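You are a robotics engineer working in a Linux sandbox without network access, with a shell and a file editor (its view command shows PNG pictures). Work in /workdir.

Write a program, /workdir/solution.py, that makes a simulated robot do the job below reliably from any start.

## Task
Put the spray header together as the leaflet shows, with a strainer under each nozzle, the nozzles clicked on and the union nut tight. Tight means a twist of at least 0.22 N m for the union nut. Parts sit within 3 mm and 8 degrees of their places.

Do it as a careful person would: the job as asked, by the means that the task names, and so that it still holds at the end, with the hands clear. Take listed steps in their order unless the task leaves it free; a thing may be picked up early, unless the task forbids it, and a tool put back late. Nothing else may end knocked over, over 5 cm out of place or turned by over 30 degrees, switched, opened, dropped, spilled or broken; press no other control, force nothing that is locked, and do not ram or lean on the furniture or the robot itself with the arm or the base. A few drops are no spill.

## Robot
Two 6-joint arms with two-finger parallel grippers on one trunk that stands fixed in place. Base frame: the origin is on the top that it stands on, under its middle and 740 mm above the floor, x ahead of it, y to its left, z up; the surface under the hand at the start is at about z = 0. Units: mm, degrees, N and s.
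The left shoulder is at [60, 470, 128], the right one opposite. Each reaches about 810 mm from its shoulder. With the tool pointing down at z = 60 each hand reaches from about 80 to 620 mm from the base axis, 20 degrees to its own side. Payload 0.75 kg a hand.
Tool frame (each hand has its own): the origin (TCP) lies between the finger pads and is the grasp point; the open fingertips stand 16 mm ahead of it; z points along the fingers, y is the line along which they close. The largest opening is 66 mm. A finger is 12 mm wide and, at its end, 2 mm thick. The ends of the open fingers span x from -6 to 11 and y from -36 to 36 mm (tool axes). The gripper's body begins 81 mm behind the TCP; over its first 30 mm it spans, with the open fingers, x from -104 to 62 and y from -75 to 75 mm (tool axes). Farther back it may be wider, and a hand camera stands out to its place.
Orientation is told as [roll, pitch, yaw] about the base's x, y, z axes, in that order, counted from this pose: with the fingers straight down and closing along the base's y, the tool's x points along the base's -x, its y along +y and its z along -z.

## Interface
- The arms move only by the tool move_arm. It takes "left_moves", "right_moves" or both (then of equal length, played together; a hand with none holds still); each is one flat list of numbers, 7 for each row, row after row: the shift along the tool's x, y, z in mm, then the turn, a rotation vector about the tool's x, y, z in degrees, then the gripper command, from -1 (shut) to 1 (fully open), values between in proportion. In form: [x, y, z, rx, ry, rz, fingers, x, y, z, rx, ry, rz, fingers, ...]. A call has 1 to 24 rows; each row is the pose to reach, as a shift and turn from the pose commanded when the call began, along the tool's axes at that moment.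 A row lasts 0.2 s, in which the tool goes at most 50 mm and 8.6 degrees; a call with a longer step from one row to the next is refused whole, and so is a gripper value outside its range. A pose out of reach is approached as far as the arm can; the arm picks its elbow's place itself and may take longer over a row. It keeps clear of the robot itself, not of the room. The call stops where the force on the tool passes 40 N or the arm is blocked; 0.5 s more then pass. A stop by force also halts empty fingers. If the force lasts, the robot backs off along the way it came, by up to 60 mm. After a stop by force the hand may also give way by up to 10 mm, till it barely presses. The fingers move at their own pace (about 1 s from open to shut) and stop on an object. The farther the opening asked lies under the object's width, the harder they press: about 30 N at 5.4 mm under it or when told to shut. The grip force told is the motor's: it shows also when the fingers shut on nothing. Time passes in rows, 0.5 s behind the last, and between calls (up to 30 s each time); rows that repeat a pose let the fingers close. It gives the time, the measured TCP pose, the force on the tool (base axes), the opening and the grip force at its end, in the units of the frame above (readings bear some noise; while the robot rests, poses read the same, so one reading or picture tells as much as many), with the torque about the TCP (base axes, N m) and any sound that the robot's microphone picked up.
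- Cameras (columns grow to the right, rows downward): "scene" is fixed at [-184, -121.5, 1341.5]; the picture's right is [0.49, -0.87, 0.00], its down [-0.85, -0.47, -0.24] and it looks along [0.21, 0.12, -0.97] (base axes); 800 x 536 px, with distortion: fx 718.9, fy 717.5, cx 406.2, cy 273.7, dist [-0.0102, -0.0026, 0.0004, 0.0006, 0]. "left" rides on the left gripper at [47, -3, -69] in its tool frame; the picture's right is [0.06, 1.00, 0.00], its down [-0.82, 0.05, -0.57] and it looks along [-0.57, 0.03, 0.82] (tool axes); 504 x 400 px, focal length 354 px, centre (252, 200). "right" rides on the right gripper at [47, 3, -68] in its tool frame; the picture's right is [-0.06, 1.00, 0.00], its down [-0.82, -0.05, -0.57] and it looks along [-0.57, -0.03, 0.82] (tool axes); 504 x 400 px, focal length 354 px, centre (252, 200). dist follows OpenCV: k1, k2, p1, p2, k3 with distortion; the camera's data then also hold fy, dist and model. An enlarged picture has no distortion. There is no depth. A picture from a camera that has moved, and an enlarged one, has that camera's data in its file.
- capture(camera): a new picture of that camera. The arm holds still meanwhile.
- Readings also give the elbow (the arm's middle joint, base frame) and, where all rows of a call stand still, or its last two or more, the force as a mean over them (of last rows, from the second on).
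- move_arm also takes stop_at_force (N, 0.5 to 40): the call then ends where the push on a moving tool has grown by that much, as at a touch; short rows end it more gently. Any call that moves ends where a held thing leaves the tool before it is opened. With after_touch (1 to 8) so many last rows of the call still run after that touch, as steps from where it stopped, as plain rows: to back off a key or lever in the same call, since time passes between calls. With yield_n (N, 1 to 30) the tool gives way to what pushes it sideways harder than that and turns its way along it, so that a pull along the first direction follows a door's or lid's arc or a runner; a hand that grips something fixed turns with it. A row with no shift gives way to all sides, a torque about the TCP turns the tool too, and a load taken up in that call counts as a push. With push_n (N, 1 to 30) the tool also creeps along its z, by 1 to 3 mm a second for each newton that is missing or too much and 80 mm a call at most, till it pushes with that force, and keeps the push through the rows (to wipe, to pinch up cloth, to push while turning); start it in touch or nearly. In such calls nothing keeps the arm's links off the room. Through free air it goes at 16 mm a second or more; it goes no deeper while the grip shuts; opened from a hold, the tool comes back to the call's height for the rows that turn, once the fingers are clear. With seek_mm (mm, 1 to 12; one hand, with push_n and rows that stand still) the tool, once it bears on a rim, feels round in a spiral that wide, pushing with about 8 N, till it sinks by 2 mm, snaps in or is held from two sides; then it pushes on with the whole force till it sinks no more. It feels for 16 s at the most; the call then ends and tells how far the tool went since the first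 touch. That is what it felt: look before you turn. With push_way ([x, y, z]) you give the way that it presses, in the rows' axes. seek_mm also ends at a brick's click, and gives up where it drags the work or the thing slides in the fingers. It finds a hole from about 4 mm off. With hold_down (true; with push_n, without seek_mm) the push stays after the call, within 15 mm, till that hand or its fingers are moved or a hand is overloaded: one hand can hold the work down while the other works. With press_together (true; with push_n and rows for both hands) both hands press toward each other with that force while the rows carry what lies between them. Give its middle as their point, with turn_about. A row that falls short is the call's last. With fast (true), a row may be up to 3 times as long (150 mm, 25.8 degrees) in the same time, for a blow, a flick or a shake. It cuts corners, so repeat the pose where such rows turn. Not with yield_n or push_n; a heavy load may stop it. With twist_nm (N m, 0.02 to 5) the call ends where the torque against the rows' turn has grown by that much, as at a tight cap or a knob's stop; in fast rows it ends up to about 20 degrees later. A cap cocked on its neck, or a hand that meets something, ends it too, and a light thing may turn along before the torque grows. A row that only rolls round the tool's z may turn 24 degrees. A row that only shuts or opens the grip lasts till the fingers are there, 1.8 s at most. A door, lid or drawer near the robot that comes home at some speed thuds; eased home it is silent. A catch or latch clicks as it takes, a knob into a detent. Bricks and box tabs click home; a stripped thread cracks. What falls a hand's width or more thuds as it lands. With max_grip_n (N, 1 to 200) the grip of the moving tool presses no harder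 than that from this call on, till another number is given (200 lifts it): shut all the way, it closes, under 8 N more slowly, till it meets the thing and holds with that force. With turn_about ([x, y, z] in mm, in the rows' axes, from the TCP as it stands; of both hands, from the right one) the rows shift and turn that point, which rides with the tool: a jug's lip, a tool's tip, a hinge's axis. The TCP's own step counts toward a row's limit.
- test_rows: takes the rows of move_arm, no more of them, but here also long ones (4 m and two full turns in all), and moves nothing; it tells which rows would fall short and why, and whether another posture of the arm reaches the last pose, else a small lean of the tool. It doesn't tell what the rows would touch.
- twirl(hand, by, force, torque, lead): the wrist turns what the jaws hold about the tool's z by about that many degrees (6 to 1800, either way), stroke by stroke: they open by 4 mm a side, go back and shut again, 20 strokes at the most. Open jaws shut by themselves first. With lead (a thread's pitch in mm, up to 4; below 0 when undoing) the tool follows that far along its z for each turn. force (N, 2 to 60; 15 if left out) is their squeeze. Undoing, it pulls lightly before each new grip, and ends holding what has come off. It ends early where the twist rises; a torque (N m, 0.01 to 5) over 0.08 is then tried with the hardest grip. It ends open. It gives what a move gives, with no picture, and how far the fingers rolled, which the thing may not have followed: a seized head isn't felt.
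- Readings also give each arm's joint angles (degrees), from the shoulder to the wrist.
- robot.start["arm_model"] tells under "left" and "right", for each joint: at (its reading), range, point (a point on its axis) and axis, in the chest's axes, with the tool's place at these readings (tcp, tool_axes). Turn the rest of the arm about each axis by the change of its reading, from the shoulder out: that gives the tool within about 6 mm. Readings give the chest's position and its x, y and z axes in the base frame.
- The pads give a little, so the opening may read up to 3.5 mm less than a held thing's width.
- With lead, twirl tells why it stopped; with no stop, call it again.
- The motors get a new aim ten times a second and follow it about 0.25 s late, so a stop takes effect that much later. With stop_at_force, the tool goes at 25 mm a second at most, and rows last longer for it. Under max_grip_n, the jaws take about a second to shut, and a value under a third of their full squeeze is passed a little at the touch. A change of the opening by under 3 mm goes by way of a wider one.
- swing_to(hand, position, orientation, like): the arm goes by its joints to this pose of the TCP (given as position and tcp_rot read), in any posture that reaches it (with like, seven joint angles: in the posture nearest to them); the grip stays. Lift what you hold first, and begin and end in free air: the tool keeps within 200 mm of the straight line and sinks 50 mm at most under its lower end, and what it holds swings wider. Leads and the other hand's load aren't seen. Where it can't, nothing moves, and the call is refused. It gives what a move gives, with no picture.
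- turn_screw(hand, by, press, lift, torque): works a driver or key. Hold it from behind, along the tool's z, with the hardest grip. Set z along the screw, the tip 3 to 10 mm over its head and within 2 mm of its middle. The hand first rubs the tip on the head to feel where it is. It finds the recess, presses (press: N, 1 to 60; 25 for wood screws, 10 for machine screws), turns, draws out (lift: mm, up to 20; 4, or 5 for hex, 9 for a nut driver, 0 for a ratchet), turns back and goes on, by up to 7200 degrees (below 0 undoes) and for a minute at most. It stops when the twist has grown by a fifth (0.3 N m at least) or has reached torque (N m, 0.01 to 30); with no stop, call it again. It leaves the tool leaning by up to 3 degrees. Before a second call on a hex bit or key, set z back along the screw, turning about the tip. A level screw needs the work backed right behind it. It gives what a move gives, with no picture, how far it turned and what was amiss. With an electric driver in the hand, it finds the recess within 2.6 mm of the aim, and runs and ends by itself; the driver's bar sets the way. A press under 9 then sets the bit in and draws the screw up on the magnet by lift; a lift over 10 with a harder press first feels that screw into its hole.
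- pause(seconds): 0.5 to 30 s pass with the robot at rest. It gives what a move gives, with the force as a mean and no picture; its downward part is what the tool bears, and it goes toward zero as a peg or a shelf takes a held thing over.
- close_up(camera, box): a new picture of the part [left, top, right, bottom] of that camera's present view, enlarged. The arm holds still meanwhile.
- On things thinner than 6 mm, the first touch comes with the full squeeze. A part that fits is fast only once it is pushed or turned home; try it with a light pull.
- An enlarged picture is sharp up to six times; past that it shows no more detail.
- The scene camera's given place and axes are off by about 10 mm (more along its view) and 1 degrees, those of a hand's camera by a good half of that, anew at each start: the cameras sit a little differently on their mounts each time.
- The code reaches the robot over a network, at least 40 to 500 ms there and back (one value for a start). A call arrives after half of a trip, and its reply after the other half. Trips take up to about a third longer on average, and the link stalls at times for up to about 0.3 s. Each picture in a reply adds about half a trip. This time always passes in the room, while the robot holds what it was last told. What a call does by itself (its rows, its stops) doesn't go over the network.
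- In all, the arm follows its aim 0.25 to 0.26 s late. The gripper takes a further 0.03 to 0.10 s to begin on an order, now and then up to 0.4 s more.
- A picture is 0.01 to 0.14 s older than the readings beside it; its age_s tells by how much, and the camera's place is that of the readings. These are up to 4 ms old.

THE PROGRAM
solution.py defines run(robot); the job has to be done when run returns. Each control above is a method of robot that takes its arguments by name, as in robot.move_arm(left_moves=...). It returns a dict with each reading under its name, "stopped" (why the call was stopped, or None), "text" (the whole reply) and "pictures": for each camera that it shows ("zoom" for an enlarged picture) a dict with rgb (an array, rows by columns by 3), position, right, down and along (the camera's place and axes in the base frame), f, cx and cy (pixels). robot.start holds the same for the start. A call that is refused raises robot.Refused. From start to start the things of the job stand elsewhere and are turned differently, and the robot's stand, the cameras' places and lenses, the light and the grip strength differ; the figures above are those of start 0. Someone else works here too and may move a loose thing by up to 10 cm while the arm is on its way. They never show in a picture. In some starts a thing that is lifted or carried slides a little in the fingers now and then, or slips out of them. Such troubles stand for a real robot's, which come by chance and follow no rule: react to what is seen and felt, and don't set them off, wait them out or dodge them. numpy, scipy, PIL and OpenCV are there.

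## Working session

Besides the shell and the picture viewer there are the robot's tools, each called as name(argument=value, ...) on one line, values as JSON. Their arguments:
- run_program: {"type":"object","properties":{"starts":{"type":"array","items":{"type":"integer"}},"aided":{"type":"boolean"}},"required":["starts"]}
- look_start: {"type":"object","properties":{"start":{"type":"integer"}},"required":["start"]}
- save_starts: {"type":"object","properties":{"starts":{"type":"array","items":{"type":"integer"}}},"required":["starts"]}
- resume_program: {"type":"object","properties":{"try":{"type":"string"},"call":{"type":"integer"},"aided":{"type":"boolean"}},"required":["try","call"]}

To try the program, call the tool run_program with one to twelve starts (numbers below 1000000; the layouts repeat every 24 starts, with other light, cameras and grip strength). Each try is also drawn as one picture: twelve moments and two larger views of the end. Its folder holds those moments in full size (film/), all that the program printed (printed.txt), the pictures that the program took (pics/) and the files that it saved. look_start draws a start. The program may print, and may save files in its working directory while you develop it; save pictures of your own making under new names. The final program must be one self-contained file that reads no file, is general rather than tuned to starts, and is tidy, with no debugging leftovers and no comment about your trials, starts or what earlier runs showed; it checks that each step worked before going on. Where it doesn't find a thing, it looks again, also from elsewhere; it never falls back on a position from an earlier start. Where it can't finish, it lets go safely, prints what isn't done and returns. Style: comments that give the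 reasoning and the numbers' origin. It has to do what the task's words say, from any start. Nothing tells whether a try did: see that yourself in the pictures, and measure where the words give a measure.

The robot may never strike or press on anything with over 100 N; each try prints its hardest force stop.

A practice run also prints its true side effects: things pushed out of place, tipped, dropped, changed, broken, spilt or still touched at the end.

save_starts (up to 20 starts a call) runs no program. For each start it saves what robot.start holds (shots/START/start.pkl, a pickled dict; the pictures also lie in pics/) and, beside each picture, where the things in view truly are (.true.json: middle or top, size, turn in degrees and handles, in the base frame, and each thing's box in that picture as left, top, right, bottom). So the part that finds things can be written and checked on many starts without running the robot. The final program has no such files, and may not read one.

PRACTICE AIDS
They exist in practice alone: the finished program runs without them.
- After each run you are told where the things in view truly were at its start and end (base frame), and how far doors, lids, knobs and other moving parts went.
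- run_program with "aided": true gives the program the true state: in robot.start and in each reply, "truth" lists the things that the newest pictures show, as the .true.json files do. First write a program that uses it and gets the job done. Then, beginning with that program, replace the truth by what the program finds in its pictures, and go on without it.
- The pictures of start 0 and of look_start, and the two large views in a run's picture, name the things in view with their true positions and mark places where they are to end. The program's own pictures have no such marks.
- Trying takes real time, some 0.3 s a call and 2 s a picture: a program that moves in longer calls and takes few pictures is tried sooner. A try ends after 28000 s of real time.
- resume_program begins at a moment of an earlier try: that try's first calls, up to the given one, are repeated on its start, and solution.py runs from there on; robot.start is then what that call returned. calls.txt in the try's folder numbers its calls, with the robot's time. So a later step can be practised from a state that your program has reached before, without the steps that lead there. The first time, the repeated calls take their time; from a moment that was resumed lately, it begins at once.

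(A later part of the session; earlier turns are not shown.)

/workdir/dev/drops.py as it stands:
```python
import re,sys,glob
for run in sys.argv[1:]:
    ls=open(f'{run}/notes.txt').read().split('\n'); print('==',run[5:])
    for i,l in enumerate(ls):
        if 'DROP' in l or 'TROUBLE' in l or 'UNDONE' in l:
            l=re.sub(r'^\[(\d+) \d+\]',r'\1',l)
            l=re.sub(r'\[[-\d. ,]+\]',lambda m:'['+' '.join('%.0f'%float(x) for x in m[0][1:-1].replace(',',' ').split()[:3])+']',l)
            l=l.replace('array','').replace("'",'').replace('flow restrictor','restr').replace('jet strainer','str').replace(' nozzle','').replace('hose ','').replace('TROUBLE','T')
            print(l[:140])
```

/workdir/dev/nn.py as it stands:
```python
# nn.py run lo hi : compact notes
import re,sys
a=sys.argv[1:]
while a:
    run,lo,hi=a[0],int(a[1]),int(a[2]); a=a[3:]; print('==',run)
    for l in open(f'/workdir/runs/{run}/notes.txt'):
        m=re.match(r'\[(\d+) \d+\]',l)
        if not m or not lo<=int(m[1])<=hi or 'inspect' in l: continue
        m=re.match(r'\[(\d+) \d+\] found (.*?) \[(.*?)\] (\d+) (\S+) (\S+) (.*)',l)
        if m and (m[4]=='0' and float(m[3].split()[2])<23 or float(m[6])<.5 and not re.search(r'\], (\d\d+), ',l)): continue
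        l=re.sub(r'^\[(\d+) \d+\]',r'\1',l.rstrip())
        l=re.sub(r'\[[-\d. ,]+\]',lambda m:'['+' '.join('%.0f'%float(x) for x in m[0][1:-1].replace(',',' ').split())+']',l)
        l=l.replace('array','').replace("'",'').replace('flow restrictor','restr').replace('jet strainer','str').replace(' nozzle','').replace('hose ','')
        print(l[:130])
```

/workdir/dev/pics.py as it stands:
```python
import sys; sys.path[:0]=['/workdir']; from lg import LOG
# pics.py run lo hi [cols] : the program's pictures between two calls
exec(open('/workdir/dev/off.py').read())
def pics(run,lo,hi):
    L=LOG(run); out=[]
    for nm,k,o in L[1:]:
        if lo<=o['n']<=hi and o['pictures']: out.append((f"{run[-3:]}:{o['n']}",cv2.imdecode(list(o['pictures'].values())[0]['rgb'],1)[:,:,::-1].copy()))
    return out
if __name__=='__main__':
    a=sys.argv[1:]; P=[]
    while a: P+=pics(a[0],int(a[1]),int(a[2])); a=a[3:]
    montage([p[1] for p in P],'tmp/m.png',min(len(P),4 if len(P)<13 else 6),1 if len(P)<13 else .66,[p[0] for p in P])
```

run_program(starts=[24,25,26,27,28,29], aided=true)

```text
start 24: the program ran to its end; ended at 5078 s after 2324 calls; force stops 0; side effects: none; picture: runs/049_start24/film.png
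truly, at the start (base frame, mm): spray header middle [203.0, 62.0, 20.0], turned -108.0 degrees; jet strainer middle [61.0, 302.0, 16.0], turned 111.0 degrees; jet strainer middle [103.0, 318.0, 16.0], turned 111.0 degrees; jet strainer middle [144.0, 333.0, 16.0], turned 111.0 degrees; jet strainer middle [185.0, 349.0, 16.0], turned 111.0 degrees; jet strainer middle [77.0, 261.0, 16.0], turned 111.0 degrees; jet strainer middle [118.0, 277.0, 16.0], turned 111.0 degrees; jet strainer middle [159.0, 292.0, 16.0], turned 111.0 degrees; jet strainer middle [200.0, 308.0, 16.0], turned 111.0 degrees; flow restrictor middle [337.0, 173.0, 14.0], turned 127.0 degrees; sealing washer middle [336.0, 129.0, 4.0], turned 87.0 degrees; hose tail middle [352.0, 63.0, 22.0], turned 94.0 degrees; red nozzle middle [148.0, -133.0, 17.0], turned 99.0 degrees; blue nozzle middle [88.0, -191.0, 17.0], turned 85.0 degrees; blue nozzle middle [33.0, -217.0, 17.0], turned 105.0 degrees; red nozzle middle [223.0, -139.0, 17.0], turned 76.0 degrees
truly, at the end (base frame, mm): spray header middle [202.0, 65.0, 20.0], turned -107.0 degrees; jet strainer middle [197.0, 190.0, 36.0], turned 129.0 degrees; jet strainer middle [277.0, 165.0, 36.0], turned -101.0 degrees; jet strainer middle [261.0, 112.0, 36.0], turned 107.0 degrees; jet strainer middle [127.0, -35.0, 36.0], turned 109.0 degrees; jet strainer middle [171.0, 22.0, 6.0], turned 164.0 degrees; jet strainer middle [208.0, -60.0, 36.0], turned 85.0 degrees; flow restrictor middle [337.0, 173.0, 14.0], turned 127.0 degrees; sealing washer middle [336.0, 129.0, 4.0], turned 87.0 degrees; hose tail middle [352.0, 63.0, 22.0], turned 94.0 degrees; red nozzle middle [148.0, -133.0, 17.0], turned 99.0 degrees; blue nozzle middle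 [224.0, 120.0, 17.0], turned -13.0 degrees; blue nozzle middle [180.0, 136.0, 41.0], turned 89.0 degrees; red nozzle middle [223.0, -139.0, 17.0], turned 76.0 degrees; red nozzle middle [30.0, -126.0, 17.0], turned 102.0 degrees; blue nozzle middle [279.0, -57.0, 17.0], turned 88.0 degrees
Taking stock, as dropped.
Taking stock, as dropped.
Taking stock, as the blue nozzle is not at [333.   8.].
Taking stock, as dropped.
Taking stock, as no blue nozzle was found within reach.
Taking stock, as the place for the blue nozzle is not where it was.
Taking stock, as no blue nozzle was found within reach.
Taking stock, as the place for the blue nozzle is not where it was.
Taking stock, as no strainer was found.
Taking stock, as no strainer was found.
Taking stock, as no strainer was found.
Taking stock, as no strainer was found.
[2324 5075]  [2324 5075] UNDONE stop True ['1 x strainer not fitted', '2 x blue nozzle not fitted', '4 x red nozzle not fitted']

start 25: the program ran to its end; ended at 1887 s after 1129 calls; force stops 0; side effects: blue nozzle is still touched; picture: runs/049_start25/film.png
truly, at the start (base frame, mm): spray header middle [174.0, 98.0, 20.0], turned -81.0 degrees; jet strainer middle [191.0, 390.0, 16.0], turned 68.0 degrees; jet strainer middle [231.0, 374.0, 16.0], turned 68.0 degrees; jet strainer middle [272.0, 357.0, 16.0], turned 68.0 degrees; jet strainer middle [313.0, 341.0, 16.0], turned 68.0 degrees; jet strainer middle [174.0, 349.0, 16.0], turned 68.0 degrees; jet strainer middle [215.0, 333.0, 16.0], turned 68.0 degrees; jet strainer middle [256.0, 317.0, 16.0], turned 68.0 degrees; jet strainer middle [297.0, 300.0, 16.0], turned 68.0 degrees; flow restrictor middle [374.0, 187.0, 14.0], turned 79.0 degrees;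 sealing washer middle [349.0, 145.0, 4.0], turned 92.0 degrees; hose tail middle [290.0, 114.0, 22.0], turned 106.0 degrees; red nozzle middle [52.0, -89.0, 17.0], turned 80.0 degrees; blue nozzle middle [288.0, -53.0, 17.0], turned 111.0 degrees; blue nozzle middle [101.0, -278.0, 17.0], turned 75.0 degrees; red nozzle middle [209.0, -129.0, 17.0], turned 65.0 degrees
truly, at the end (base frame, mm): spray header middle [175.0, 98.0, 20.0], turned -81.0 degrees; jet strainer middle [198.0, 221.0, 36.0], turned 39.0 degrees; jet strainer middle [226.0, 43.0, 36.0], turned 32.0 degrees; jet strainer middle [234.0, -13.0, 36.0], turned 74.0 degrees; jet strainer middle [115.0, 207.0, 36.0], turned 37.0 degrees; jet strainer middle [143.0, 30.0, 36.0], turned 26.0 degrees; jet strainer middle [152.0, -25.0, 36.0], turned 24.0 degrees; flow restrictor middle [374.0, 187.0, 14.0], turned 79.0 degrees; sealing washer middle [349.0, 145.0, 4.0], turned 92.0 degrees; hose tail middle [290.0, 114.0, 22.0], turned 106.0 degrees; red nozzle middle [52.0, -89.0, 17.0], turned 80.0 degrees; blue nozzle middle [218.0, -8.0, 143.0], turned -19.0 degrees; blue nozzle middle [226.0, 43.0, 41.0], turned 75.0 degrees; red nozzle middle [209.0, -129.0, 17.0], turned 65.0 degrees; red nozzle middle [15.0, -171.0, 17.0], turned 61.0 degrees; blue nozzle middle [123.0, 152.0, 41.0], turned 111.0 degrees
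Taking stock, as dropped.
Taking stock, as dropped.
Taking stock, as dropped.
Taking stock, as the right hand cannot reach [303. -35.  99.   0. -55.  61.].
Taking stock, as the right hand cannot reach [303. -35.  99.   0. -55.  61.].
Taking stock, as the right hand cannot reach [303. -35.  99.   0. -55.  61.].
Taking stock, as the right hand cannot reach [303. -35.  99.   0. -55.  61.].
[1129 1887]  [1129 1887] UNDONE stop True ['1 x blue nozzle not fitted', '4 x red nozzle not fitted']

start 26: the program ran to its end; ended at 1110 s after 889 calls; force stops 2, the hardest at 40 N; side effects: blue nozzle is still touched; picture: runs/049_start26/film.png
truly, at the start (base frame, mm): spray header middle [188.0, 78.0, 20.0], turned -91.0 degrees; jet strainer middle [24.0, 341.0, 16.0], turned 96.0 degrees; jet strainer middle [67.0, 346.0, 16.0], turned 96.0 degrees; jet strainer middle [111.0, 351.0, 16.0], turned 96.0 degrees; jet strainer middle [155.0, 356.0, 16.0], turned 96.0 degrees; jet strainer middle [29.0, 297.0, 16.0], turned 96.0 degrees; jet strainer middle [72.0, 302.0, 16.0], turned 96.0 degrees; jet strainer middle [116.0, 307.0, 16.0], turned 96.0 degrees; jet strainer middle [160.0, 312.0, 16.0], turned 96.0 degrees; flow restrictor middle [276.0, 286.0, 14.0], turned 111.0 degrees; sealing washer middle [285.0, 107.0, 4.0], turned 109.0 degrees; hose tail middle [341.0, 45.0, 22.0], turned 84.0 degrees; red nozzle middle [69.0, -85.0, 17.0], turned 95.0 degrees; blue nozzle middle [136.0, -117.0, 17.0], turned 112.0 degrees; blue nozzle middle [68.0, -203.0, 17.0], turned 73.0 degrees; red nozzle middle [90.0, 7.0, 17.0], turned 62.0 degrees
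truly, at the end (base frame, mm): spray header middle [188.0, 78.0, 20.0], turned -91.0 degrees; jet strainer middle [233.0, 195.0, 36.0], turned 137.0 degrees; jet strainer middle [148.0, 197.0, 36.0], turned 83.0 degrees; jet strainer middle [231.0, 140.0, 36.0], turned 82.0 degrees; jet strainer middle [229.0, 15.0, 36.0], turned 122.0 degrees; jet strainer middle [145.0, 16.0, 36.0], turned 99.0 degrees; jet strainer middle [144.0, -40.0, 36.0], turned 37.0 degrees; jet strainer middle [228.0, -41.0, 36.0], turned 80.0 degrees; flow restrictor middle [276.0, 286.0, 14.0], turned 111.0 degrees; sealing washer middle [285.0, 107.0, 4.0], turned 109.0 degrees; hose tail middle [341.0, 45.0, 22.0], turned 84.0 degrees; red nozzle middle [69.0, -85.0, 17.0], turned 95.0 degrees; blue nozzle middle [71.0, 181.0, 17.0], turned -17.0 degrees; blue nozzle middle [68.0, -203.0, 17.0], turned 73.0 degrees; red nozzle middle [90.0, 7.0, 17.0], turned 62.0 degrees; red nozzle middle [117.0, -197.0, 17.0], turned 95.0 degrees
Taking stock, as dropped.
Taking stock, as the left hand was stopped: stopped in row 3 (left hand): the force on the tool passed its limit at 40 N (the readings are from after the stop); the commanded pose is now the measured one.
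Taking stock, as the blue nozzle met something on its way down.
Taking stock, as the left hand was stopped: stopped in row 3 (left hand): the force on the tool passed its limit at 40 N (the readings are from after the stop); the commanded pose is now the measured one.
[889 1110] U [889 1110] UNDONE stop True ['4 x blue nozzle not fitted', '4 x red nozzle not fitted']

start 27: the program ran to its end; ended at 1416 s after 825 calls; force stops 2, the hardest at 40 N; side effects: blue nozzle is still touched; picture: runs/049_start27/film.png
truly, at the start (base frame, mm): spray header middle [199.0, 21.0, 20.0], turned -100.0 degrees; jet strainer middle [214.0, 309.0, 16.0], turned 109.0 degrees; jet strainer middle [255.0, 323.0, 16.0], turned 109.0 degrees; jet strainer middle [297.0, 337.0, 16.0], turned 109.0 degrees; jet strainer middle [339.0, 352.0, 16.0], turned 109.0 degrees; jet strainer middle [228.0, 267.0, 16.0], turned 109.0 degrees; jet strainer middle [270.0, 282.0, 16.0], turned 109.0 degrees; jet strainer middle [311.0, 296.0, 16.0], turned 109.0 degrees; jet strainer middle [353.0, 310.0, 16.0], turned 109.0 degrees; flow restrictor middle [309.0, 117.0, 14.0], turned 93.0 degrees; sealing washer middle [338.0, 73.0, 4.0], turned 89.0 degrees; hose tail middle [341.0, 14.0, 22.0], turned 64.0 degrees; red nozzle middle [76.0, -61.0, 17.0], turned 60.0 degrees; blue nozzle middle [219.0, -229.0, 17.0], turned 93.0 degrees; blue nozzle middle [164.0, -165.0, 17.0], turned 64.0 degrees; red nozzle middle [228.0, -183.0, 17.0], turned 92.0 degrees
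truly, at the end (base frame, mm): spray header middle [199.0, 21.0, 20.0], turned -100.0 degrees; jet strainer middle [178.0, 144.0, 36.0], turned 83.0 degrees; jet strainer middle [261.0, 130.0, 36.0], turned 88.0 degrees; jet strainer middle [251.0, 75.0, 36.0], turned 54.0 degrees; jet strainer middle [230.0, -47.0, 36.0], turned 43.0 degrees; jet strainer middle [147.0, -34.0, 36.0], turned 44.0 degrees; jet strainer middle [138.0, -89.0, 36.0], turned 44.0 degrees; jet strainer middle [220.0, -102.0, 36.0], turned 33.0 degrees; flow restrictor middle [309.0, 117.0, 14.0], turned 93.0 degrees; sealing washer middle [338.0, 73.0, 4.0], turned 89.0 degrees; hose tail middle [341.0, 14.0, 22.0], turned 64.0 degrees; red nozzle middle [76.0, -61.0, 17.0], turned 60.0 degrees; blue nozzle middle [168.0, 89.0, 41.0], turned 102.0 degrees; blue nozzle middle [219.0, 80.0, 17.0], turned 78.0 degrees; red nozzle middle [228.0, -183.0, 17.0], turned 92.0 degrees; red nozzle middle [69.0, -114.0, 17.0], turned 108.0 degrees
Taking stock, as dropped.
Taking stock, as dropped.
Taking stock, as the blue nozzle does not go into its place.
Taking stock, as the left hand was stopped: stopped in row 3 (left hand): the force on the tool passed its limit at 40 N (the readings are from after the stop); the commanded pose is now the measured one.
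Taking stock, as the left hand was stopped: stopped in row 3 (left hand): the force on the tool passed its limit at 40 N (the readings are from after the stop); the commanded pose is now the measured one.
[825 1416] U [825 1416] UNDONE stop True ['3 x blue nozzle not fitted', '4 x red nozzle not fitted']

start 28: the program ran to its end; ended at 2955 s after 1563 calls; force stops 0; side effects: none; picture: runs/049_start28/film.png
truly, at the start (base frame, mm): spray header middle [193.0, -113.0, 20.0], turned -67.0 degrees; jet strainer middle [78.0, 152.0, 16.0], turned 117.0 degrees; jet strainer middle [118.0, 171.0, 16.0], turned 117.0 degrees; jet strainer middle [157.0, 191.0, 16.0], turned 117.0 degrees; jet strainer middle [196.0, 211.0, 16.0], turned 117.0 degrees; jet strainer middle [98.0, 112.0, 16.0], turned 117.0 degrees; jet strainer middle [138.0, 132.0, 16.0], turned 117.0 degrees; jet strainer middle [177.0, 152.0, 16.0], turned 117.0 degrees; jet strainer middle [216.0, 172.0, 16.0], turned 117.0 degrees; flow restrictor middle [354.0, -29.0, 14.0], turned 75.0 degrees; sealing washer middle [339.0, -83.0, 4.0], turned 104.0 degrees; hose tail middle [340.0, -150.0, 22.0], turned 83.0 degrees; red nozzle middle [144.0, -300.0, 17.0], turned 79.0 degrees; blue nozzle middle [213.0, -387.0, 17.0], turned 91.0 degrees; blue nozzle middle [82.0, -338.0, 17.0], turned 119.0 degrees; red nozzle middle [230.0, -328.0, 17.0], turned 91.0 degrees
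truly, at the end (base frame, mm): 
Taking stock, as the right hand did not get to [213. 152.  63.].
Taking stock, as dropped.
Taking stock, as the blue nozzle is not at [ 353. -315.].
Taking stock, as dropped.
Taking stock, as the place for the blue nozzle is not where it was.
Taking stock, as something is in the way beside the strainer.
Taking stock, as something is in the way beside the strainer.
Not done: 1 x flow restrictor not fitted; 1 x washer not fitted; 1 x hose tail not fitted; 1 x union nut not fitted; 4 x strainer not fitted; 4 x blue nozzle not fitted; 4 x red nozzle not fitted.
[1563 2955]  asher not fitted', '1 x hose tail not fitted', '1 x union nut not fitted', '4 x strainer not fitted', '4 x blue nozzle not fitted', '4 x red nozzle not fitted']

start 29: the program ran to its end; ended at 2995 s after 1980 calls; force stops 1, the hardest at 40 N; side effects: blue nozzle is still touched; picture: runs/049_start29/film.png
truly, at the start (base frame, mm): spray header middle [237.0, 103.0, 20.0], turned -92.0 degrees; jet strainer middle [141.0, 382.0, 16.0], turned 82.0 degrees; jet strainer middle [185.0, 376.0, 16.0], turned 82.0 degrees; jet strainer middle [228.0, 370.0, 16.0], turned 82.0 degrees; jet strainer middle [272.0, 363.0, 16.0], turned 82.0 degrees; jet strainer middle [135.0, 339.0, 16.0], turned 82.0 degrees; jet strainer middle [178.0, 332.0, 16.0], turned 82.0 degrees; jet strainer middle [222.0, 326.0, 16.0], turned 82.0 degrees; jet strainer middle [266.0, 320.0, 16.0], turned 82.0 degrees; flow restrictor middle [357.0, 196.0, 14.0], turned 98.0 degrees; sealing washer middle [343.0, 145.0, 4.0], turned 63.0 degrees; hose tail middle [336.0, 30.0, 22.0], turned 95.0 degrees; red nozzle middle [82.0, -139.0, 17.0], turned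 98.0 degrees; blue nozzle middle [140.0, -66.0, 17.0], turned 72.0 degrees; blue nozzle middle [156.0, -243.0, 17.0], turned 85.0 degrees; red nozzle middle [210.0, -147.0, 17.0], turned 121.0 degrees
truly, at the end (base frame, mm): spray header middle [237.0, 103.0, 20.0], turned -92.0 degrees; jet strainer middle [275.0, -16.0, 36.0], turned -59.0 degrees; jet strainer middle [284.0, 219.0, 36.0], turned 70.0 degrees; jet strainer middle [282.0, 164.0, 36.0], turned 62.0 degrees; jet strainer middle [277.0, 39.0, 36.0], turned 76.0 degrees; jet strainer middle [200.0, 223.0, 36.0], turned 82.0 degrees; jet strainer middle [193.0, 42.0, 36.0], turned 50.0 degrees; jet strainer middle [191.0, -13.0, 36.0], turned 44.0 degrees; sealing washer middle [343.0, 145.0, 4.0], turned 63.0 degrees; hose tail middle [336.0, 30.0, 22.0], turned 95.0 degrees; red nozzle middle [82.0, -139.0, 17.0], turned 98.0 degrees; blue nozzle middle [83.0, 158.0, 17.0], turned 26.0 degrees; blue nozzle middle [198.0, 167.0, 41.0], turned 2.0 degrees; red nozzle middle [210.0, -147.0, 17.0], turned 121.0 degrees; red nozzle middle [146.0, -184.0, 17.0], turned 98.0 degrees; blue nozzle middle [339.0, -198.0, 17.0], turned 112.0 degrees
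Taking stock, as the left hand came too close to the robot.
Taking stock, as the strainer did not stay where it was put.
Taking stock, as dropped.
Taking stock, as the blue nozzle does not go into its place.
Taking stock, as the blue nozzle met something on its way down.
Taking stock, as dropped.
Taking stock, as the blue nozzle does not go into its place.
Taking stock, as the blue nozzle met something on its way down.
Taking stock, as the left hand was stopped: stopped in row 3 (left hand): the force on the tool passed its limit at 40 N (the readings are from after the stop); the commanded pose is now the measured one.
[1980 2995]  [1980 2995] UNDONE stop True ['3 x blue nozzle not fitted', '4 x red nozzle not fitted']
```

```bash
cd /workdir; python3 dev/drops.py runs/049_*
```

```text
== 049_start24
365 DROP blue [8 -7 0] [(blue, [230 115 17], 155, [-6 40], -12.0)]
365 T dropped [(blue, [230 115 17], 155, [-6 40], -12.0)]
528 DROP blue [3 -5 0] [(blue, [230 115 17], 154, [-6 40], -12.0)]
528 T dropped [(blue, [230 115 17], 154, [-6 40], -12.0)]
636 T the blue is not at [333 8] [(blue, [230 115 17], 154, [-6 40], -12.0)]
796 DROP blue [-9 3 0] [(blue, [183 134 41], 0, [24 57], 88.0)]
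796 T dropped [(blue, [230 115 17], 154, [-6 40], -12.0)]
989 T no blue was found within reach [(blue, [230 115 17], 154, [-6 40], -12.0)]
1125 T the place for the blue is not where it was [(blue, [224 120 17], 180, [0 33], -13.0)]
1417 T no blue was found within reach [(blue, [224 120 17], 180, [0 33], -13.0)]
1468 T the place for the blue is not where it was [(str, [235 177 6], 90, [-2 14], -30.0), (str, [171 22 6], 90, [-2 15], 164.0), (blue, [22
1767 T no strainer was found [(str, [277 165 36], 180, [24 48], -101.0), (str, [171 22 6], 90, [-2 15], 164.0), (blue, [224 120 17], 180, [0
1951 T no strainer was found [(str, [277 165 36], 180, [24 48], -101.0), (str, [171 22 6], 90, [-2 15], 164.0), (blue, [224 120 17], 180, [0
2135 T no strainer was found [(str, [277 165 36], 180, [24 48], -101.0), (str, [171 22 6], 90, [-2 15], 164.0), (blue, [224 120 17], 180, [0
2324 T no strainer was found [(str, [277 165 36], 180, [24 48], -101.0), (str, [171 22 6], 90, [-2 15], 164.0), (blue, [224 120 17], 180, [0
2324 UNDONE stop True [1 x strainer not fitted, 2 x blue not fitted, 4 x red not fitted]
== 049_start25
351 DROP blue [-9 8 0] [(blue, [170 313 14], 90, [-4 31], 51.0)]
351 T dropped [(blue, [170 313 14], 90, [-4 31], 51.0)]
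516 DROP blue [-2 4 0] [(blue, [173 166 14], 90, [-4 31], 1.0)]
516 T dropped [(blue, [170 313 14], 90, [-4 31], 51.0), (blue, [173 166 14], 90, [-4 31], 1.0)]
752 DROP blue [7 -1 0] [(blue, [173 166 14], 90, [-4 31], 1.0)]
752 T dropped [(blue, [355 84 14], 88, [-5 32], -85.0), (blue, [173 166 14], 90, [-4 31], 1.0)]
1120 T the right hand cannot reach [303 -35 99] [(blue, [217 -12 137], 52, [113 160], -19.0)]
1123 T the right hand cannot reach [303 -35 99] [(blue, [218 -7 139], 51, [115 163], -19.0)]
1126 T the right hand cannot reach [303 -35 99] [(blue, [218 -9 144], 51, [120 168], -19.0)]
1129 T the right hand cannot reach [303 -35 99] [(blue, [218 -8 143], 51, [119 167], -19.0)]
1129 UNDONE stop True [1 x blue not fitted, 4 x red not fitted]
== 049_start26
536 DROP blue [-1 -5 0] [(blue, [140 136 48], 32, [26 71], 127.0)]
536 T dropped [(blue, [140 136 48], 32, [26 71], 127.0)]
846 T the left hand was stopped: stopped in row 3 (left hand): the force on the tool passed its limit at 40 N (the readings are from after t
866 T the blue met something on its way down [(blue, [73 141 16], 179, [-1 33], 12.0)]
889 T the left hand was stopped: stopped in row 3 (left hand): the force on the tool passed its limit at 40 N (the readings are from after t
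889 UNDONE stop True [4 x blue not fitted, 4 x red not fitted]
== 049_start27
296 DROP blue [4 -4 0] [(blue, [219 80 17], 151, [-6 40], 78.0)]
296 T dropped [(blue, [219 80 17], 151, [-6 40], 78.0)]
452 DROP blue [-6 3 0] [(blue, [219 80 17], 151, [-6 40], 78.0)]
452 T dropped [(blue, [219 80 17], 151, [-6 40], 78.0)]
783 T the blue does not go into its place [(blue, [219 80 17], 151, [-6 40], 78.0)]
803 T the left hand was stopped: stopped in row 3 (left hand): the force on the tool passed its limit at 40 N (the readings are from after t
825 T the left hand was stopped: stopped in row 3 (left hand): the force on the tool passed its limit at 40 N (the readings are from after t
825 UNDONE stop True [3 x blue not fitted, 4 x red not fitted]
== 049_start28
198 T the right hand did not get to [213 152 63] []
387 DROP blue [-4 -5 0] [(blue, [176 -65 14], 90, [-4 31], -88.0)]
387 T dropped [(blue, [176 -65 14], 90, [-4 31], -88.0)]
497 T the blue is not at [353 -315] [(blue, [176 -65 14], 90, [-4 31], -88.0)]
659 DROP blue [-5 6 0] [(blue, [176 -65 14], 90, [-4 31], -88.0)]
659 T dropped [(blue, [66 -58 17], 151, [-7 41], 6.0), (blue, [176 -65 14], 90, [-4 31], -88.0)]
782 T the place for the blue is not where it was [(str, [93 -110 6], 90, [-1 14], -142.0), (str, [168 -4 6], 90, [-1 13], -105.0), (str, [17
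1281 T something is in the way beside the strainer []
1561 T something is in the way beside the strainer []
1563 UNDONE [1 x restr not fitted, 1 x washer not fitted, 1 x tail not fitted, 1 x union nut not fitted, 4 x strainer not fitted, 4 x blue n
== 049_start29
117 T the left hand came too close to the robot [(str, [150 370 74], 34, [59 88], 78.0)]
137 T the strainer did not stay where it was put [(str, [244 279 6], 90, [-2 15], 41.0)]
683 DROP blue [-4 -1 0] [(blue, [190 164 49], 30, [27 71], 98.0)]
683 T dropped [(blue, [190 164 49], 30, [27 71], 98.0)]
1128 T the blue does not go into its place [(blue, [198 167 76], 176, [59 94], 17.0)]
1164 T the blue met something on its way down [(blue, [84 199 17], 180, [0 33], 27.0)]
1457 DROP blue [5 -1 0] [(blue, [198 167 41], 0, [24 57], 2.0)]
1457 T dropped [(blue, [83 158 17], 180, [0 33], 26.0)]
1938 T the blue does not go into its place [(blue, [83 158 17], 180, [0 33], 26.0)]
1965 T the blue met something on its way down [(blue, [83 158 17], 180, [0 33], 26.0)]
1980 T the left hand was stopped: stopped in row 3 (left hand): the force on the tool passed its limit at 40 N (the readings are from after 
1980 UNDONE stop True [3 x blue not fitted, 4 x red not fitted]
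```

```bash
cd /workdir; python3 dev/nn.py 049_start29 85 140 049_start28 180 200 049_start28 660 790 049_start26 537 890 | cut -c1-150
```

```text
== 049_start29
90 WANTED []
108 pick strainer left 22 [135 383 19 0 22 -59] 0.87 [0 1 0] Grip 0
115   grip 10.7 [1 0 -0 0 0]
117 TROUBLE the left hand came too close to the robot [(str, [150 370 74], 34, [59 88], 78.0)]
119 put [120 240 0] [120 240 15 0 22 -75] 0.46
121 put [240 280 0] [240 280 15 0 22 -47] 0
123   held [-5 -0 14] 22 0.46 [0 0 0 0 0] [-2 0 5 9]
137   stands -1.14 0.41 [248 272 12] 0 0 [(str, [244 279 6], 90, [-2 15], 41.0)]
137 TROUBLE the strainer did not stay where it was put [(str, [244 279 6], 90, [-2 15], 41.0)]
== 049_start28
181   grip 10.9 [0 1 -2 0 0]
183 fit 2 0 [132 -74 37 0 -12 -82] 0.88 [-1 0 0]
184   held [2 -0 13] -12 0.82 [1 1 1 1 1] [0 0 -0 -0]
188   over [0 0 14 -0 0] [(str, [131 -72 50], 0, [38 62], 122.0)]
191   seat 0.81 False [(str, [131 -72 37], 0, [25 49], 122.0)]
194   fitted 0.88 [(str, [131 -72 36], 0, [24 48], 121.0)]
198 TROUBLE the right hand did not get to [213 152 63] []
== 049_start28
718 found blue [212 -43 40] 0 0 0.65 [(str, [208 -40 36], 0)]
745 found blue [212 -42 40] 0 0 0.74 [(str, [208 -40 36], 0)]
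766 found blue [179 -68 14] 90 0 0.61 [(blue, [176 -65 14], 90)]
769 found blue [178 -70 14] 90 0 0.67 [(blue, [176 -65 14], 90)]
769 WANTED []
771 pick blue right 0 [212 -43 36 0 0 70] 0.86 [-1 -1 0] Grip 0
777   grip 27.0 [-0 1 -1 0 -0]
780 fit 2 0 [133 -75 35 0 0 20] 0.2 [9 1 0]
782 fit 2 1 [133 -75 35 0 0 20] 0.17 [-2 8 0]
782 TROUBLE the place for the blue is not where it was [(str, [93 -110 6], 90, [-1 14], -142.0), (str, [168 -4 6], 90, [-1 13], -1
784 put [80 -140 0] [80 -139 11 0 0 72] 0.41
786 put [60 -100 0] [61 -100 11 0 0 -30] 0.02
789 put [100 -180 0] [100 -179 11 0 0 82] 0.91
== 049_start26
671 found blue [145 133 44] 17 225 0.61 [(blue, [140 136 48], 32)]
680 found blue [149 134 41] 151 33 0.67 [(str, [146 140 36], 7)]
680 WANTED []
689 pick blue left -130 [149 134 37 0 21 33] 0.82 [-0 1 0] Grip -8
702   felt -2.68 [(blue, [140 136 48], 32, [26 71], 127.0)]
703   grip 26.3 [-0 0 -3 -0 0]
719 put [80 180 0] [86 180 10 0 -40 0] 0
733   stands -4.84 0.72 [79 179 14] 90 0 [(blue, [67 182 14], 90, [-4 31], 91.0)]
739 pick blue left -55 [79 179 12 0 35 0] 0.79 [1 1 0] Grip 0
750   felt 2.85 [(blue, [67 182 14], 90, [-4 31], 91.0)]
751   grip 25.2 [-0 -1 3 -0 -0]
754 put [80 140 0] [80 140 16 0 -55 -72] 0
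764   stands 1.1 0.74 [85 127 16] 0 0 [(blue, [76 135 17], 180, [0 33], 3.0)]
766 pick blue left 0 [85 127 12 0 0 -71] 0.67 [0 4 0] Grip 0
773   grip 25.5 [0 -0 -1 0 0]
775 fit 5 0 [155 137 35 0 0 -74] 0.89 [-1 1 0]
776   held [0 -0 11] 0 0.46 [0 0 0 0 0] [1 0 -4 -1]
781   over [0 0 28 0 -0] [(blue, [147 142 64], 179, [47 81], -1.0)]
782   seat 28.14 False [(blue, [147 141 64], 179, [47 81], -2.0)]
785 fit 5 1 [156 135 30 0 -1 -74] 0.85 [-1 0 0]
786   held [2 0 6] -0.96 0.53 [0 1 0 1 1] [1 -0 -2 1]
794   over [0 -2 29 -0 -0] [(blue, [147 138 63], 177, [46 81], -3.0)]
796   seat 28.53 False [(blue, [148 137 63], 175, [45 81], -4.0)]
799 fit 5 2 [155 135 28 0 -0 -89] 0.8 [-1 1 0]
800   held [3 0 4] -0.23 0.47 [0 0 0 0 0] [1 0 -0 -5]
809   over [1 -2 29 0 -1] [(blue, [147 139 64], 179, [47 80], -19.0)]
813   seat 28.46 False [(blue, [147 139 63], 178, [46 80], -19.0)]
814   sought 28.36 None [(blue, [149 141 64], 176, [46 82], -20.0)]
817 fit 5 3 [155 134 28 0 -5 -89] 0.86 [-1 1 0]
818   held [3 0 4] -4.87 0.5 [0 0 0 0 0] [-1 0 0 -0]
822   over [0 -0 28 0 -0] [(blue, [146 141 64], 180, [47 81], -20.0)]
824   seat 28.4 False [(blue, [146 140 64], 180, [47 80], -19.0)]
825   sought 28.13 None [(blue, [148 142 64], 179, [47 81], -20.0)]
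828 fit 5 4 [155 135 28 0 -5 -89] 0.88 [-1 1 0]
829   held [3 0 4] -5.28 0.44 [0 0 0 0 0] [1 -0 -2 4]
844   over [-0 -1 28 0 -1] [(blue, [146 140 63], 175, [45 81], -20.0)]
846 TROUBLE the left hand was stopped: stopped in row 3 (left hand): the force on the tool passed its limit at 40 N (the readings 
848 put [80 140 0] [81 137 2 0 -1 -57] 0
850   held [3 0 2] -1.0 0.47 [0 0 0 0 0] [-0 0 -1 -5]
866 TROUBLE the blue met something on its way down [(blue, [73 141 16], 179, [-1 33], 12.0)]
869 put [80 100 0] [83 101 1 0 -6 18] 0.22
871 put [80 180 0] [80 177 1 0 -6 -86] 0
873   held [3 0 0] -5.7 0.46 [0 0 0 0 0] [-0 0 2 1]
889 TROUBLE the left hand was stopped: stopped in row 3 (left hand): the force on the tool passed its limit at 40 N (the readings 
889 UNDONE stop True [4 x blue not fitted, 4 x red not fitted]
```

View /workdir/runs/049_start28/film.png

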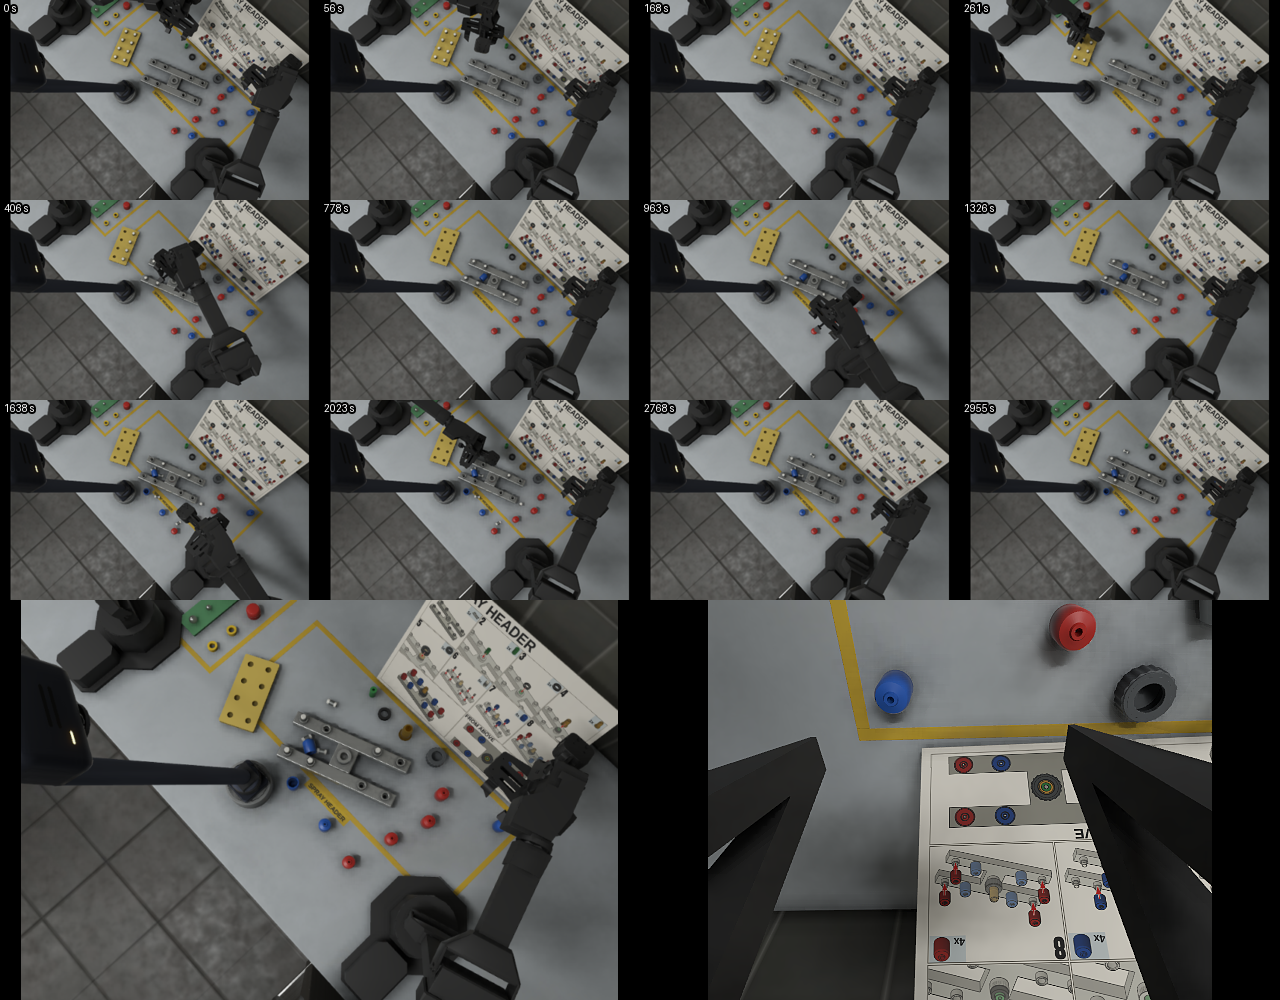

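```bash
cd /workdir; awk -F'[][ ]' '$2>=600 && $2<=772' runs/049_start28/notes.txt | cut -c1-170 | grep -v "found red\|found strain"; python3 dev/pics.py 049_start28 717 718 049_start28 744 745 049_start28 771 771 049_start28 780 780
```

```text
[601 1104] found blue nozzle [178.4  -68.12  14.  ] 90 0 0.58 [('blue nozzle', [176.0, -65.0, 14.0], 90)]
[604 1110] found blue nozzle [177.44 -69.57  14.  ] 90 4 0.69 [('blue nozzle', [176.0, -65.0, 14.0], 90)]
[604 1110] WANTED []
[606 1120] pick blue nozzle right 0 [ 297.33 -365.34   12.      0.      0.     68.8 ] 0.86 [ 0.21 -0.93  0.  ] Grip 0
[611 1126]   grip 26.8 [-1.14 -0.37 -0.69  0.61  0.43]
[613 1130] fit 3 0 [209.91 -44.43  35.29   0.     0.    70.59] 0.85 [0.92 0.46 0.  ]
[614 1130]   held [-0.84 -0.   11.29] 0 0.83 [0.83 0.83 0.83 0.83 0.83] [ 0.22 -0.05  0.52  1.02]
[618 1137]   over [-0.33  0.15 27.45 -0.   -0.17] [('blue nozzle', [176.0, -65.0, 14.0], 90, [-4.0, 31.0], -88.0)]
[622 1142]   seat 8.01 False [('blue nozzle', [176.0, -65.0, 14.0], 90, [-4.0, 31.0], -88.0)]
[625 1145]   fitted 0.86 [('blue nozzle', [176.0, -65.0, 14.0], 90, [-4.0, 31.0], -88.0)]
[627 1147] click 3 right 0 [210.19 -43.64  57.     0.     0.    70.59] 0.87 [('blue nozzle', [176.0, -65.0, 14.0], 90, [-4.0, 31.0], -88.0)]
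[638 1162]   pressed [0.06 0.57 0.12] 12.0 True [('blue nozzle', [176.0, -65.0, 14.0], 90, [-4.0, 31.0], -88.0)]
[639 1164]   clicked [('blue nozzle', [176.0, -65.0, 14.0], 90, [-4.0, 31.0], -88.0)]
[645 1170] pick blue nozzle right 0 [ 211.56 -390.85   12.      0.      0.     32.58] 0.85 [-0.75 -1.52  0.  ] Grip 0
[652 1179]   grip 26.1 [-0.99 -0.45 -1.67  0.05  0.29]
[654 1184] fit 2 0 [131.15 -75.28  34.32   0.     0.    19.64] 0.86 [0.48 0.05 0.  ]
[655 1184]   held [-1.14 -0.   10.32] 0 0.85 [0.85 0.85 0.85 0.85 0.85] [-0.22 -0.11  0.56  0.83]
[659 1192] DROP blue nozzle [-5.05  5.68  0.  ] [('blue nozzle', [176.0, -65.0, 14.0], 90, [-4.0, 31.0], -88.0)]
[659 1192] TROUBLE dropped [('blue nozzle', [66.0, -58.0, 17.0], 151, [-7.0, 41.0], 6.0), ('blue nozzle', [176.0, -65.0, 14.0], 90, [-4.0, 31.0], -88.0)]
[669 1213] inspect 1 1 {0: 0.57, 1: 0.64, 2: 0.0}
[670 1213] inspect 3 2 {1: 0.0, 2: 0.78}
[671 1213] inspect 4 1 {0: 0.73, 1: 0.69, 2: 0.0}
[672 1213] inspect 5 1 {0: 0.69, 1: 0.76, 2: 0.0}
[673 1213] inspect 6 1 {0: 0.67, 1: 0.71, 2: 0.0}
[674 1213] inspect 7 1 {0: 0.62, 1: 0.75, 2: 0.0}
[675 1213] inspect 8 0 {0: 0.91, 1: 0.0}
[678 1221] inspect 0 1 {0: 0.52, 1: 0.69, 2: 0.0}
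[679 1221] inspect 2 1 {0: 0.61, 1: 0.69, 2: 0.0}
[682 1227] found union nut [ 349.26 -242.14   10.  ] 0 0 0.78 []
[683 1227] found washer [341.86 -87.67   4.  ] 0 0 0.8 [('sealing washer', [339.0, -83.0, 4.0], 0)]
[684 1227] found hose tail [ 341.32 -155.8    21.5 ] 0 0 0.79 [('hose tail', [340.0, -150.0, 22.0], 0)]
[686 1227] found flow restrictor [356.81 -33.87  14.  ] 0 0 0.95 [('flow restrictor', [354.0, -29.0, 14.0], 0)]
[689 1237] found blue nozzle [ 62.03 -58.3   16.5 ] 0 0 0.3 [('blue nozzle', [66.0, -58.0, 17.0], 151)]
[699 1260] found blue nozzle [ 337.85 -448.38   16.5 ] 0 0 0.83 []
[718 1296] found blue nozzle [211.52 -42.85  40.5 ] 0 0 0.65 [('jet strainer', [208.0, -40.0, 36.0], 0)]
[719 1296] found blue nozzle [ 64.   -53.68  16.5 ] 0 0 0.31 [('blue nozzle', [66.0, -58.0, 17.0], 151)]
[745 1355] found blue nozzle [211.68 -42.21  40.5 ] 0 0 0.74 [('jet strainer', [208.0, -40.0, 36.0], 0)]
[757 1381] found blue nozzle [ 65.42 -64.74  30.5 ] 0 0 0.25 [('blue nozzle', [66.0, -58.0, 17.0], 151)]
[766 1404] found blue nozzle [178.56 -68.26  14.  ] 90 0 0.61 [('blue nozzle', [176.0, -65.0, 14.0], 90)]
[769 1412] found blue nozzle [177.52 -69.52  14.  ] 90 0 0.67 [('blue nozzle', [176.0, -65.0, 14.0], 90)]
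[769 1412] WANTED []
[771 1421] pick blue nozzle right 0 [211.52 -42.85  36.     0.     0.    70.47] 0.86 [-0.86 -1.09  0.  ] Grip 0
```

View /workdir/tmp/m.png

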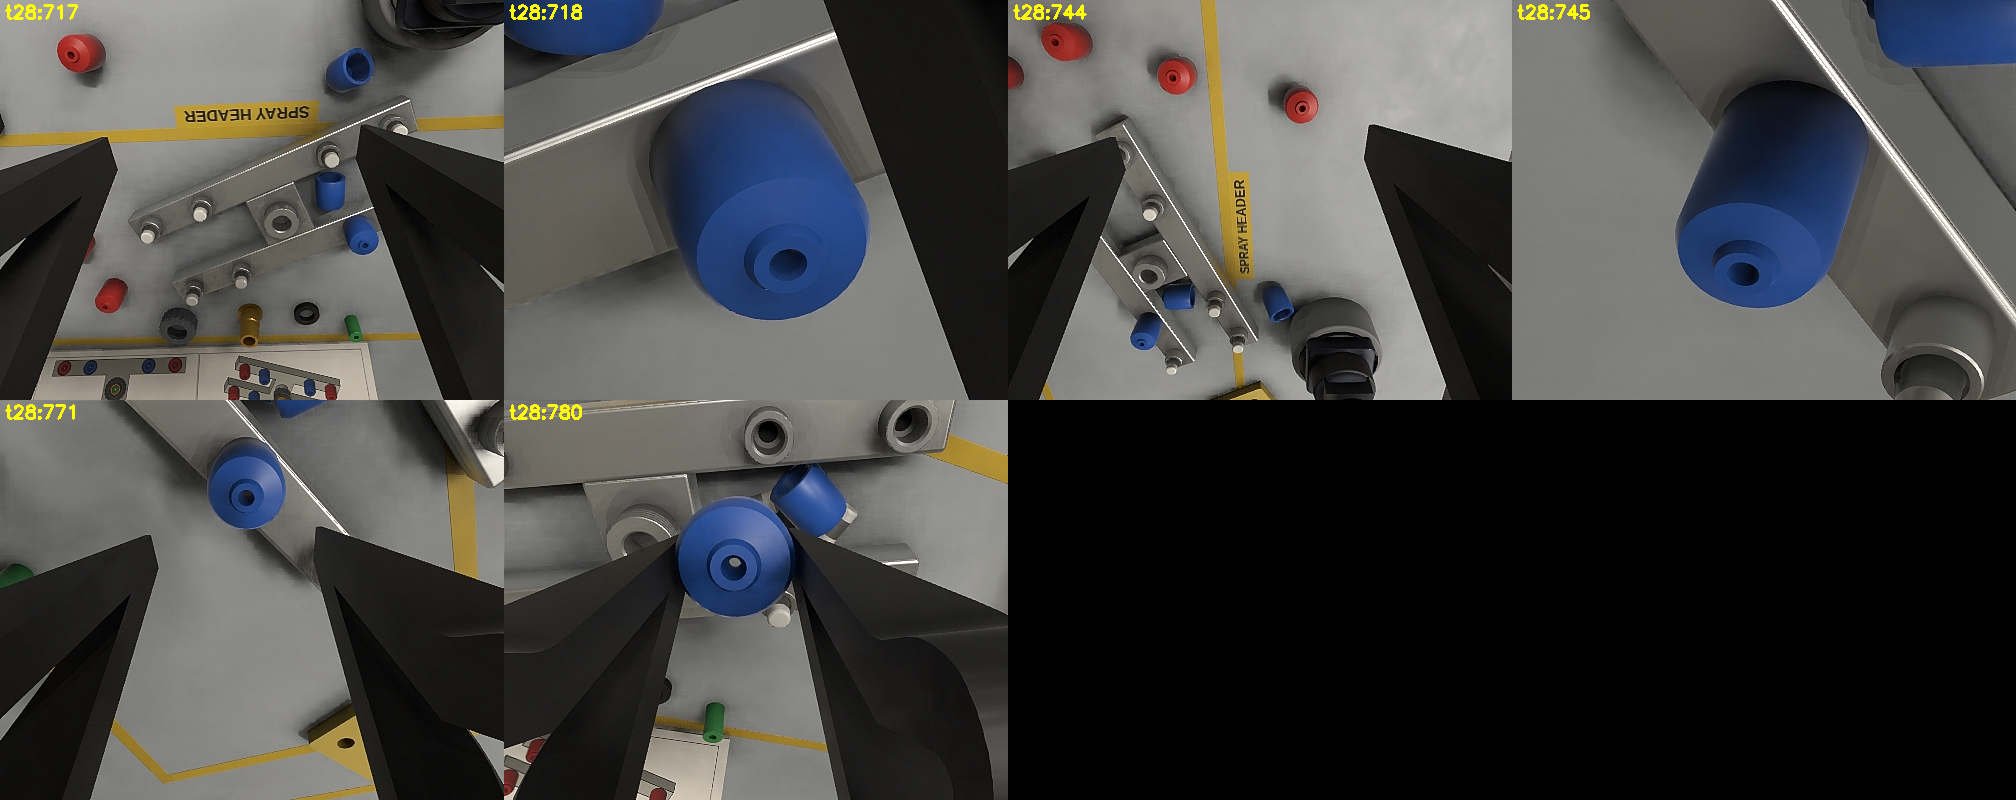

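```bash
cd /workdir; cat > tmp/t.py <<'E'
import sys; sys.path[:0]=['/workdir']; from lg import LOG
import numpy as np
np.set_printoptions(precision=1,suppress=True,linewidth=200)
run,lo,hi,hand=sys.argv[1],int(sys.argv[2]),int(sys.argv[3]),sys.argv[4]
for nm,k,o in LOG(run)[1:]:
    if lo<=o['n']<=hi:
        t=o.get('text','')
        print(o['n'],nm,len(k.get(hand+'_moves',[]))//7,o.get(hand+'_position'),o.get(hand+'_tcp_rot'),o.get(hand+'_wrist_force'),o.get(hand+'_gripper_width'),'|',' '.join(l for l in t.split('\n') if 'short' in l or 'body' in l or 'stop' in l)[:330])
E
python3 tmp/t.py 049_start29 107 124 left; python3 tmp/t.py 049_start28 194 200 right; python3 dev/pics.py 049_start29 108 137
```

```text
107 move_arm 19 [151.5, 351.2, 75.0] [-0.9, 19.3, -59.7] [-0.6, -0.3, 3.1] 27.0 | 
108 capture 0 None None None None | 
109 move_arm 3 [142.5, 368.9, 57.8] [-0.9, 20.1, -59.4] [2.3, -5.7, -0.5] 27.0 | 
110 move_arm 3 [142.0, 369.8, 47.1] [-0.8, 20.1, -59.7] [1.0, 0.5, 3.8] 27.0 | 
111 move_arm 3 [140.6, 368.8, 39.7] [-1.2, 19.9, -59.9] [0.4, 0.1, 3.0] 27.0 | 
112 move_arm 3 [140.5, 368.8, 36.1] [-1.2, 20.0, -59.7] [0.1, -0.4, 4.3] 27.0 | 
113 move_arm 3 [141.5, 369.2, 32.8] [-1.2, 20.0, -59.4] [1.2, -0.5, 4.2] 27.0 | 
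114 move_arm 3 [141.5, 369.2, 30.0] [-0.7, 20.1, -59.3] [0.6, -0.9, 4.5] 27.0 | 
115 move_arm 1 [141.4, 369.3, 29.9] [-0.7, 20.1, -59.3] [0.2, 0.2, 3.8] 10.7 | 
116 move_arm 21 [140.2, 370.6, 87.2] [-0.8, 20.0, -59.7] [2.4, -2.5, -5.7] 10.7 | left hand out of reach, approached as far as the arm can: row 2 (row 2: the arm would meet the robot's body; short by 13.0 mm and 0.0 degrees)
117 move_arm 1 [147.4, 361.1, 89.9] [-0.9, 20.3, -59.8] [-2.4, 3.8, -0.1] 10.7 | 
118 move_arm 11 [207.2, 261.6, 152.7] [-0.4, -2.4, -75.9] [-3.4, 4.7, -1.3] 10.7 | 
119 capture 0 None None None None | 
120 move_arm 7 [170.5, 215.1, 154.6] [-1.6, -1.9, -47.1] [-1.4, 5.0, -1.9] 10.7 | 
121 capture 0 None None None None | 
122 capture 0 None None None None | 
123 close_up 0 None None None None | 
124 move_arm 13 [252.1, 261.5, 59.9] [-2.1, 28.0, -47.6] [0.5, -0.3, 2.7] 10.7 | 
194 capture 0 None None None None | 
195 move_arm 0 [292.8, -388.7, 233.5] [2.4, 0.1, 1.5] [-0.1, -0.5, 0.0] 65.9 | 
196 move_arm 21 [216.6, -133.9, 229.6] [0.8, -1.9, 145.8] [-3.4, -6.9, -3.3] 27.1 | 
197 move_arm 21 [197.0, 145.6, 67.7] [-1.5, 20.4, -118.6] [4.3, 20.1, -0.4] 27.1 | 
198 move_arm 2 [197.1, 143.5, 61.4] [-1.5, 20.1, -119.0] [-1.9, -11.9, -2.7] 27.1 | 
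199 move_arm 21 [211.3, -120.4, 230.7] [-0.9, -2.1, 152.9] [3.7, 8.5, 3.3] 27.1 | 
200 move_arm 21 [289.5, -377.6, 230.4] [3.0, -0.1, 8.7] [6.1, 2.8, 2.2] 27.1 | 
```

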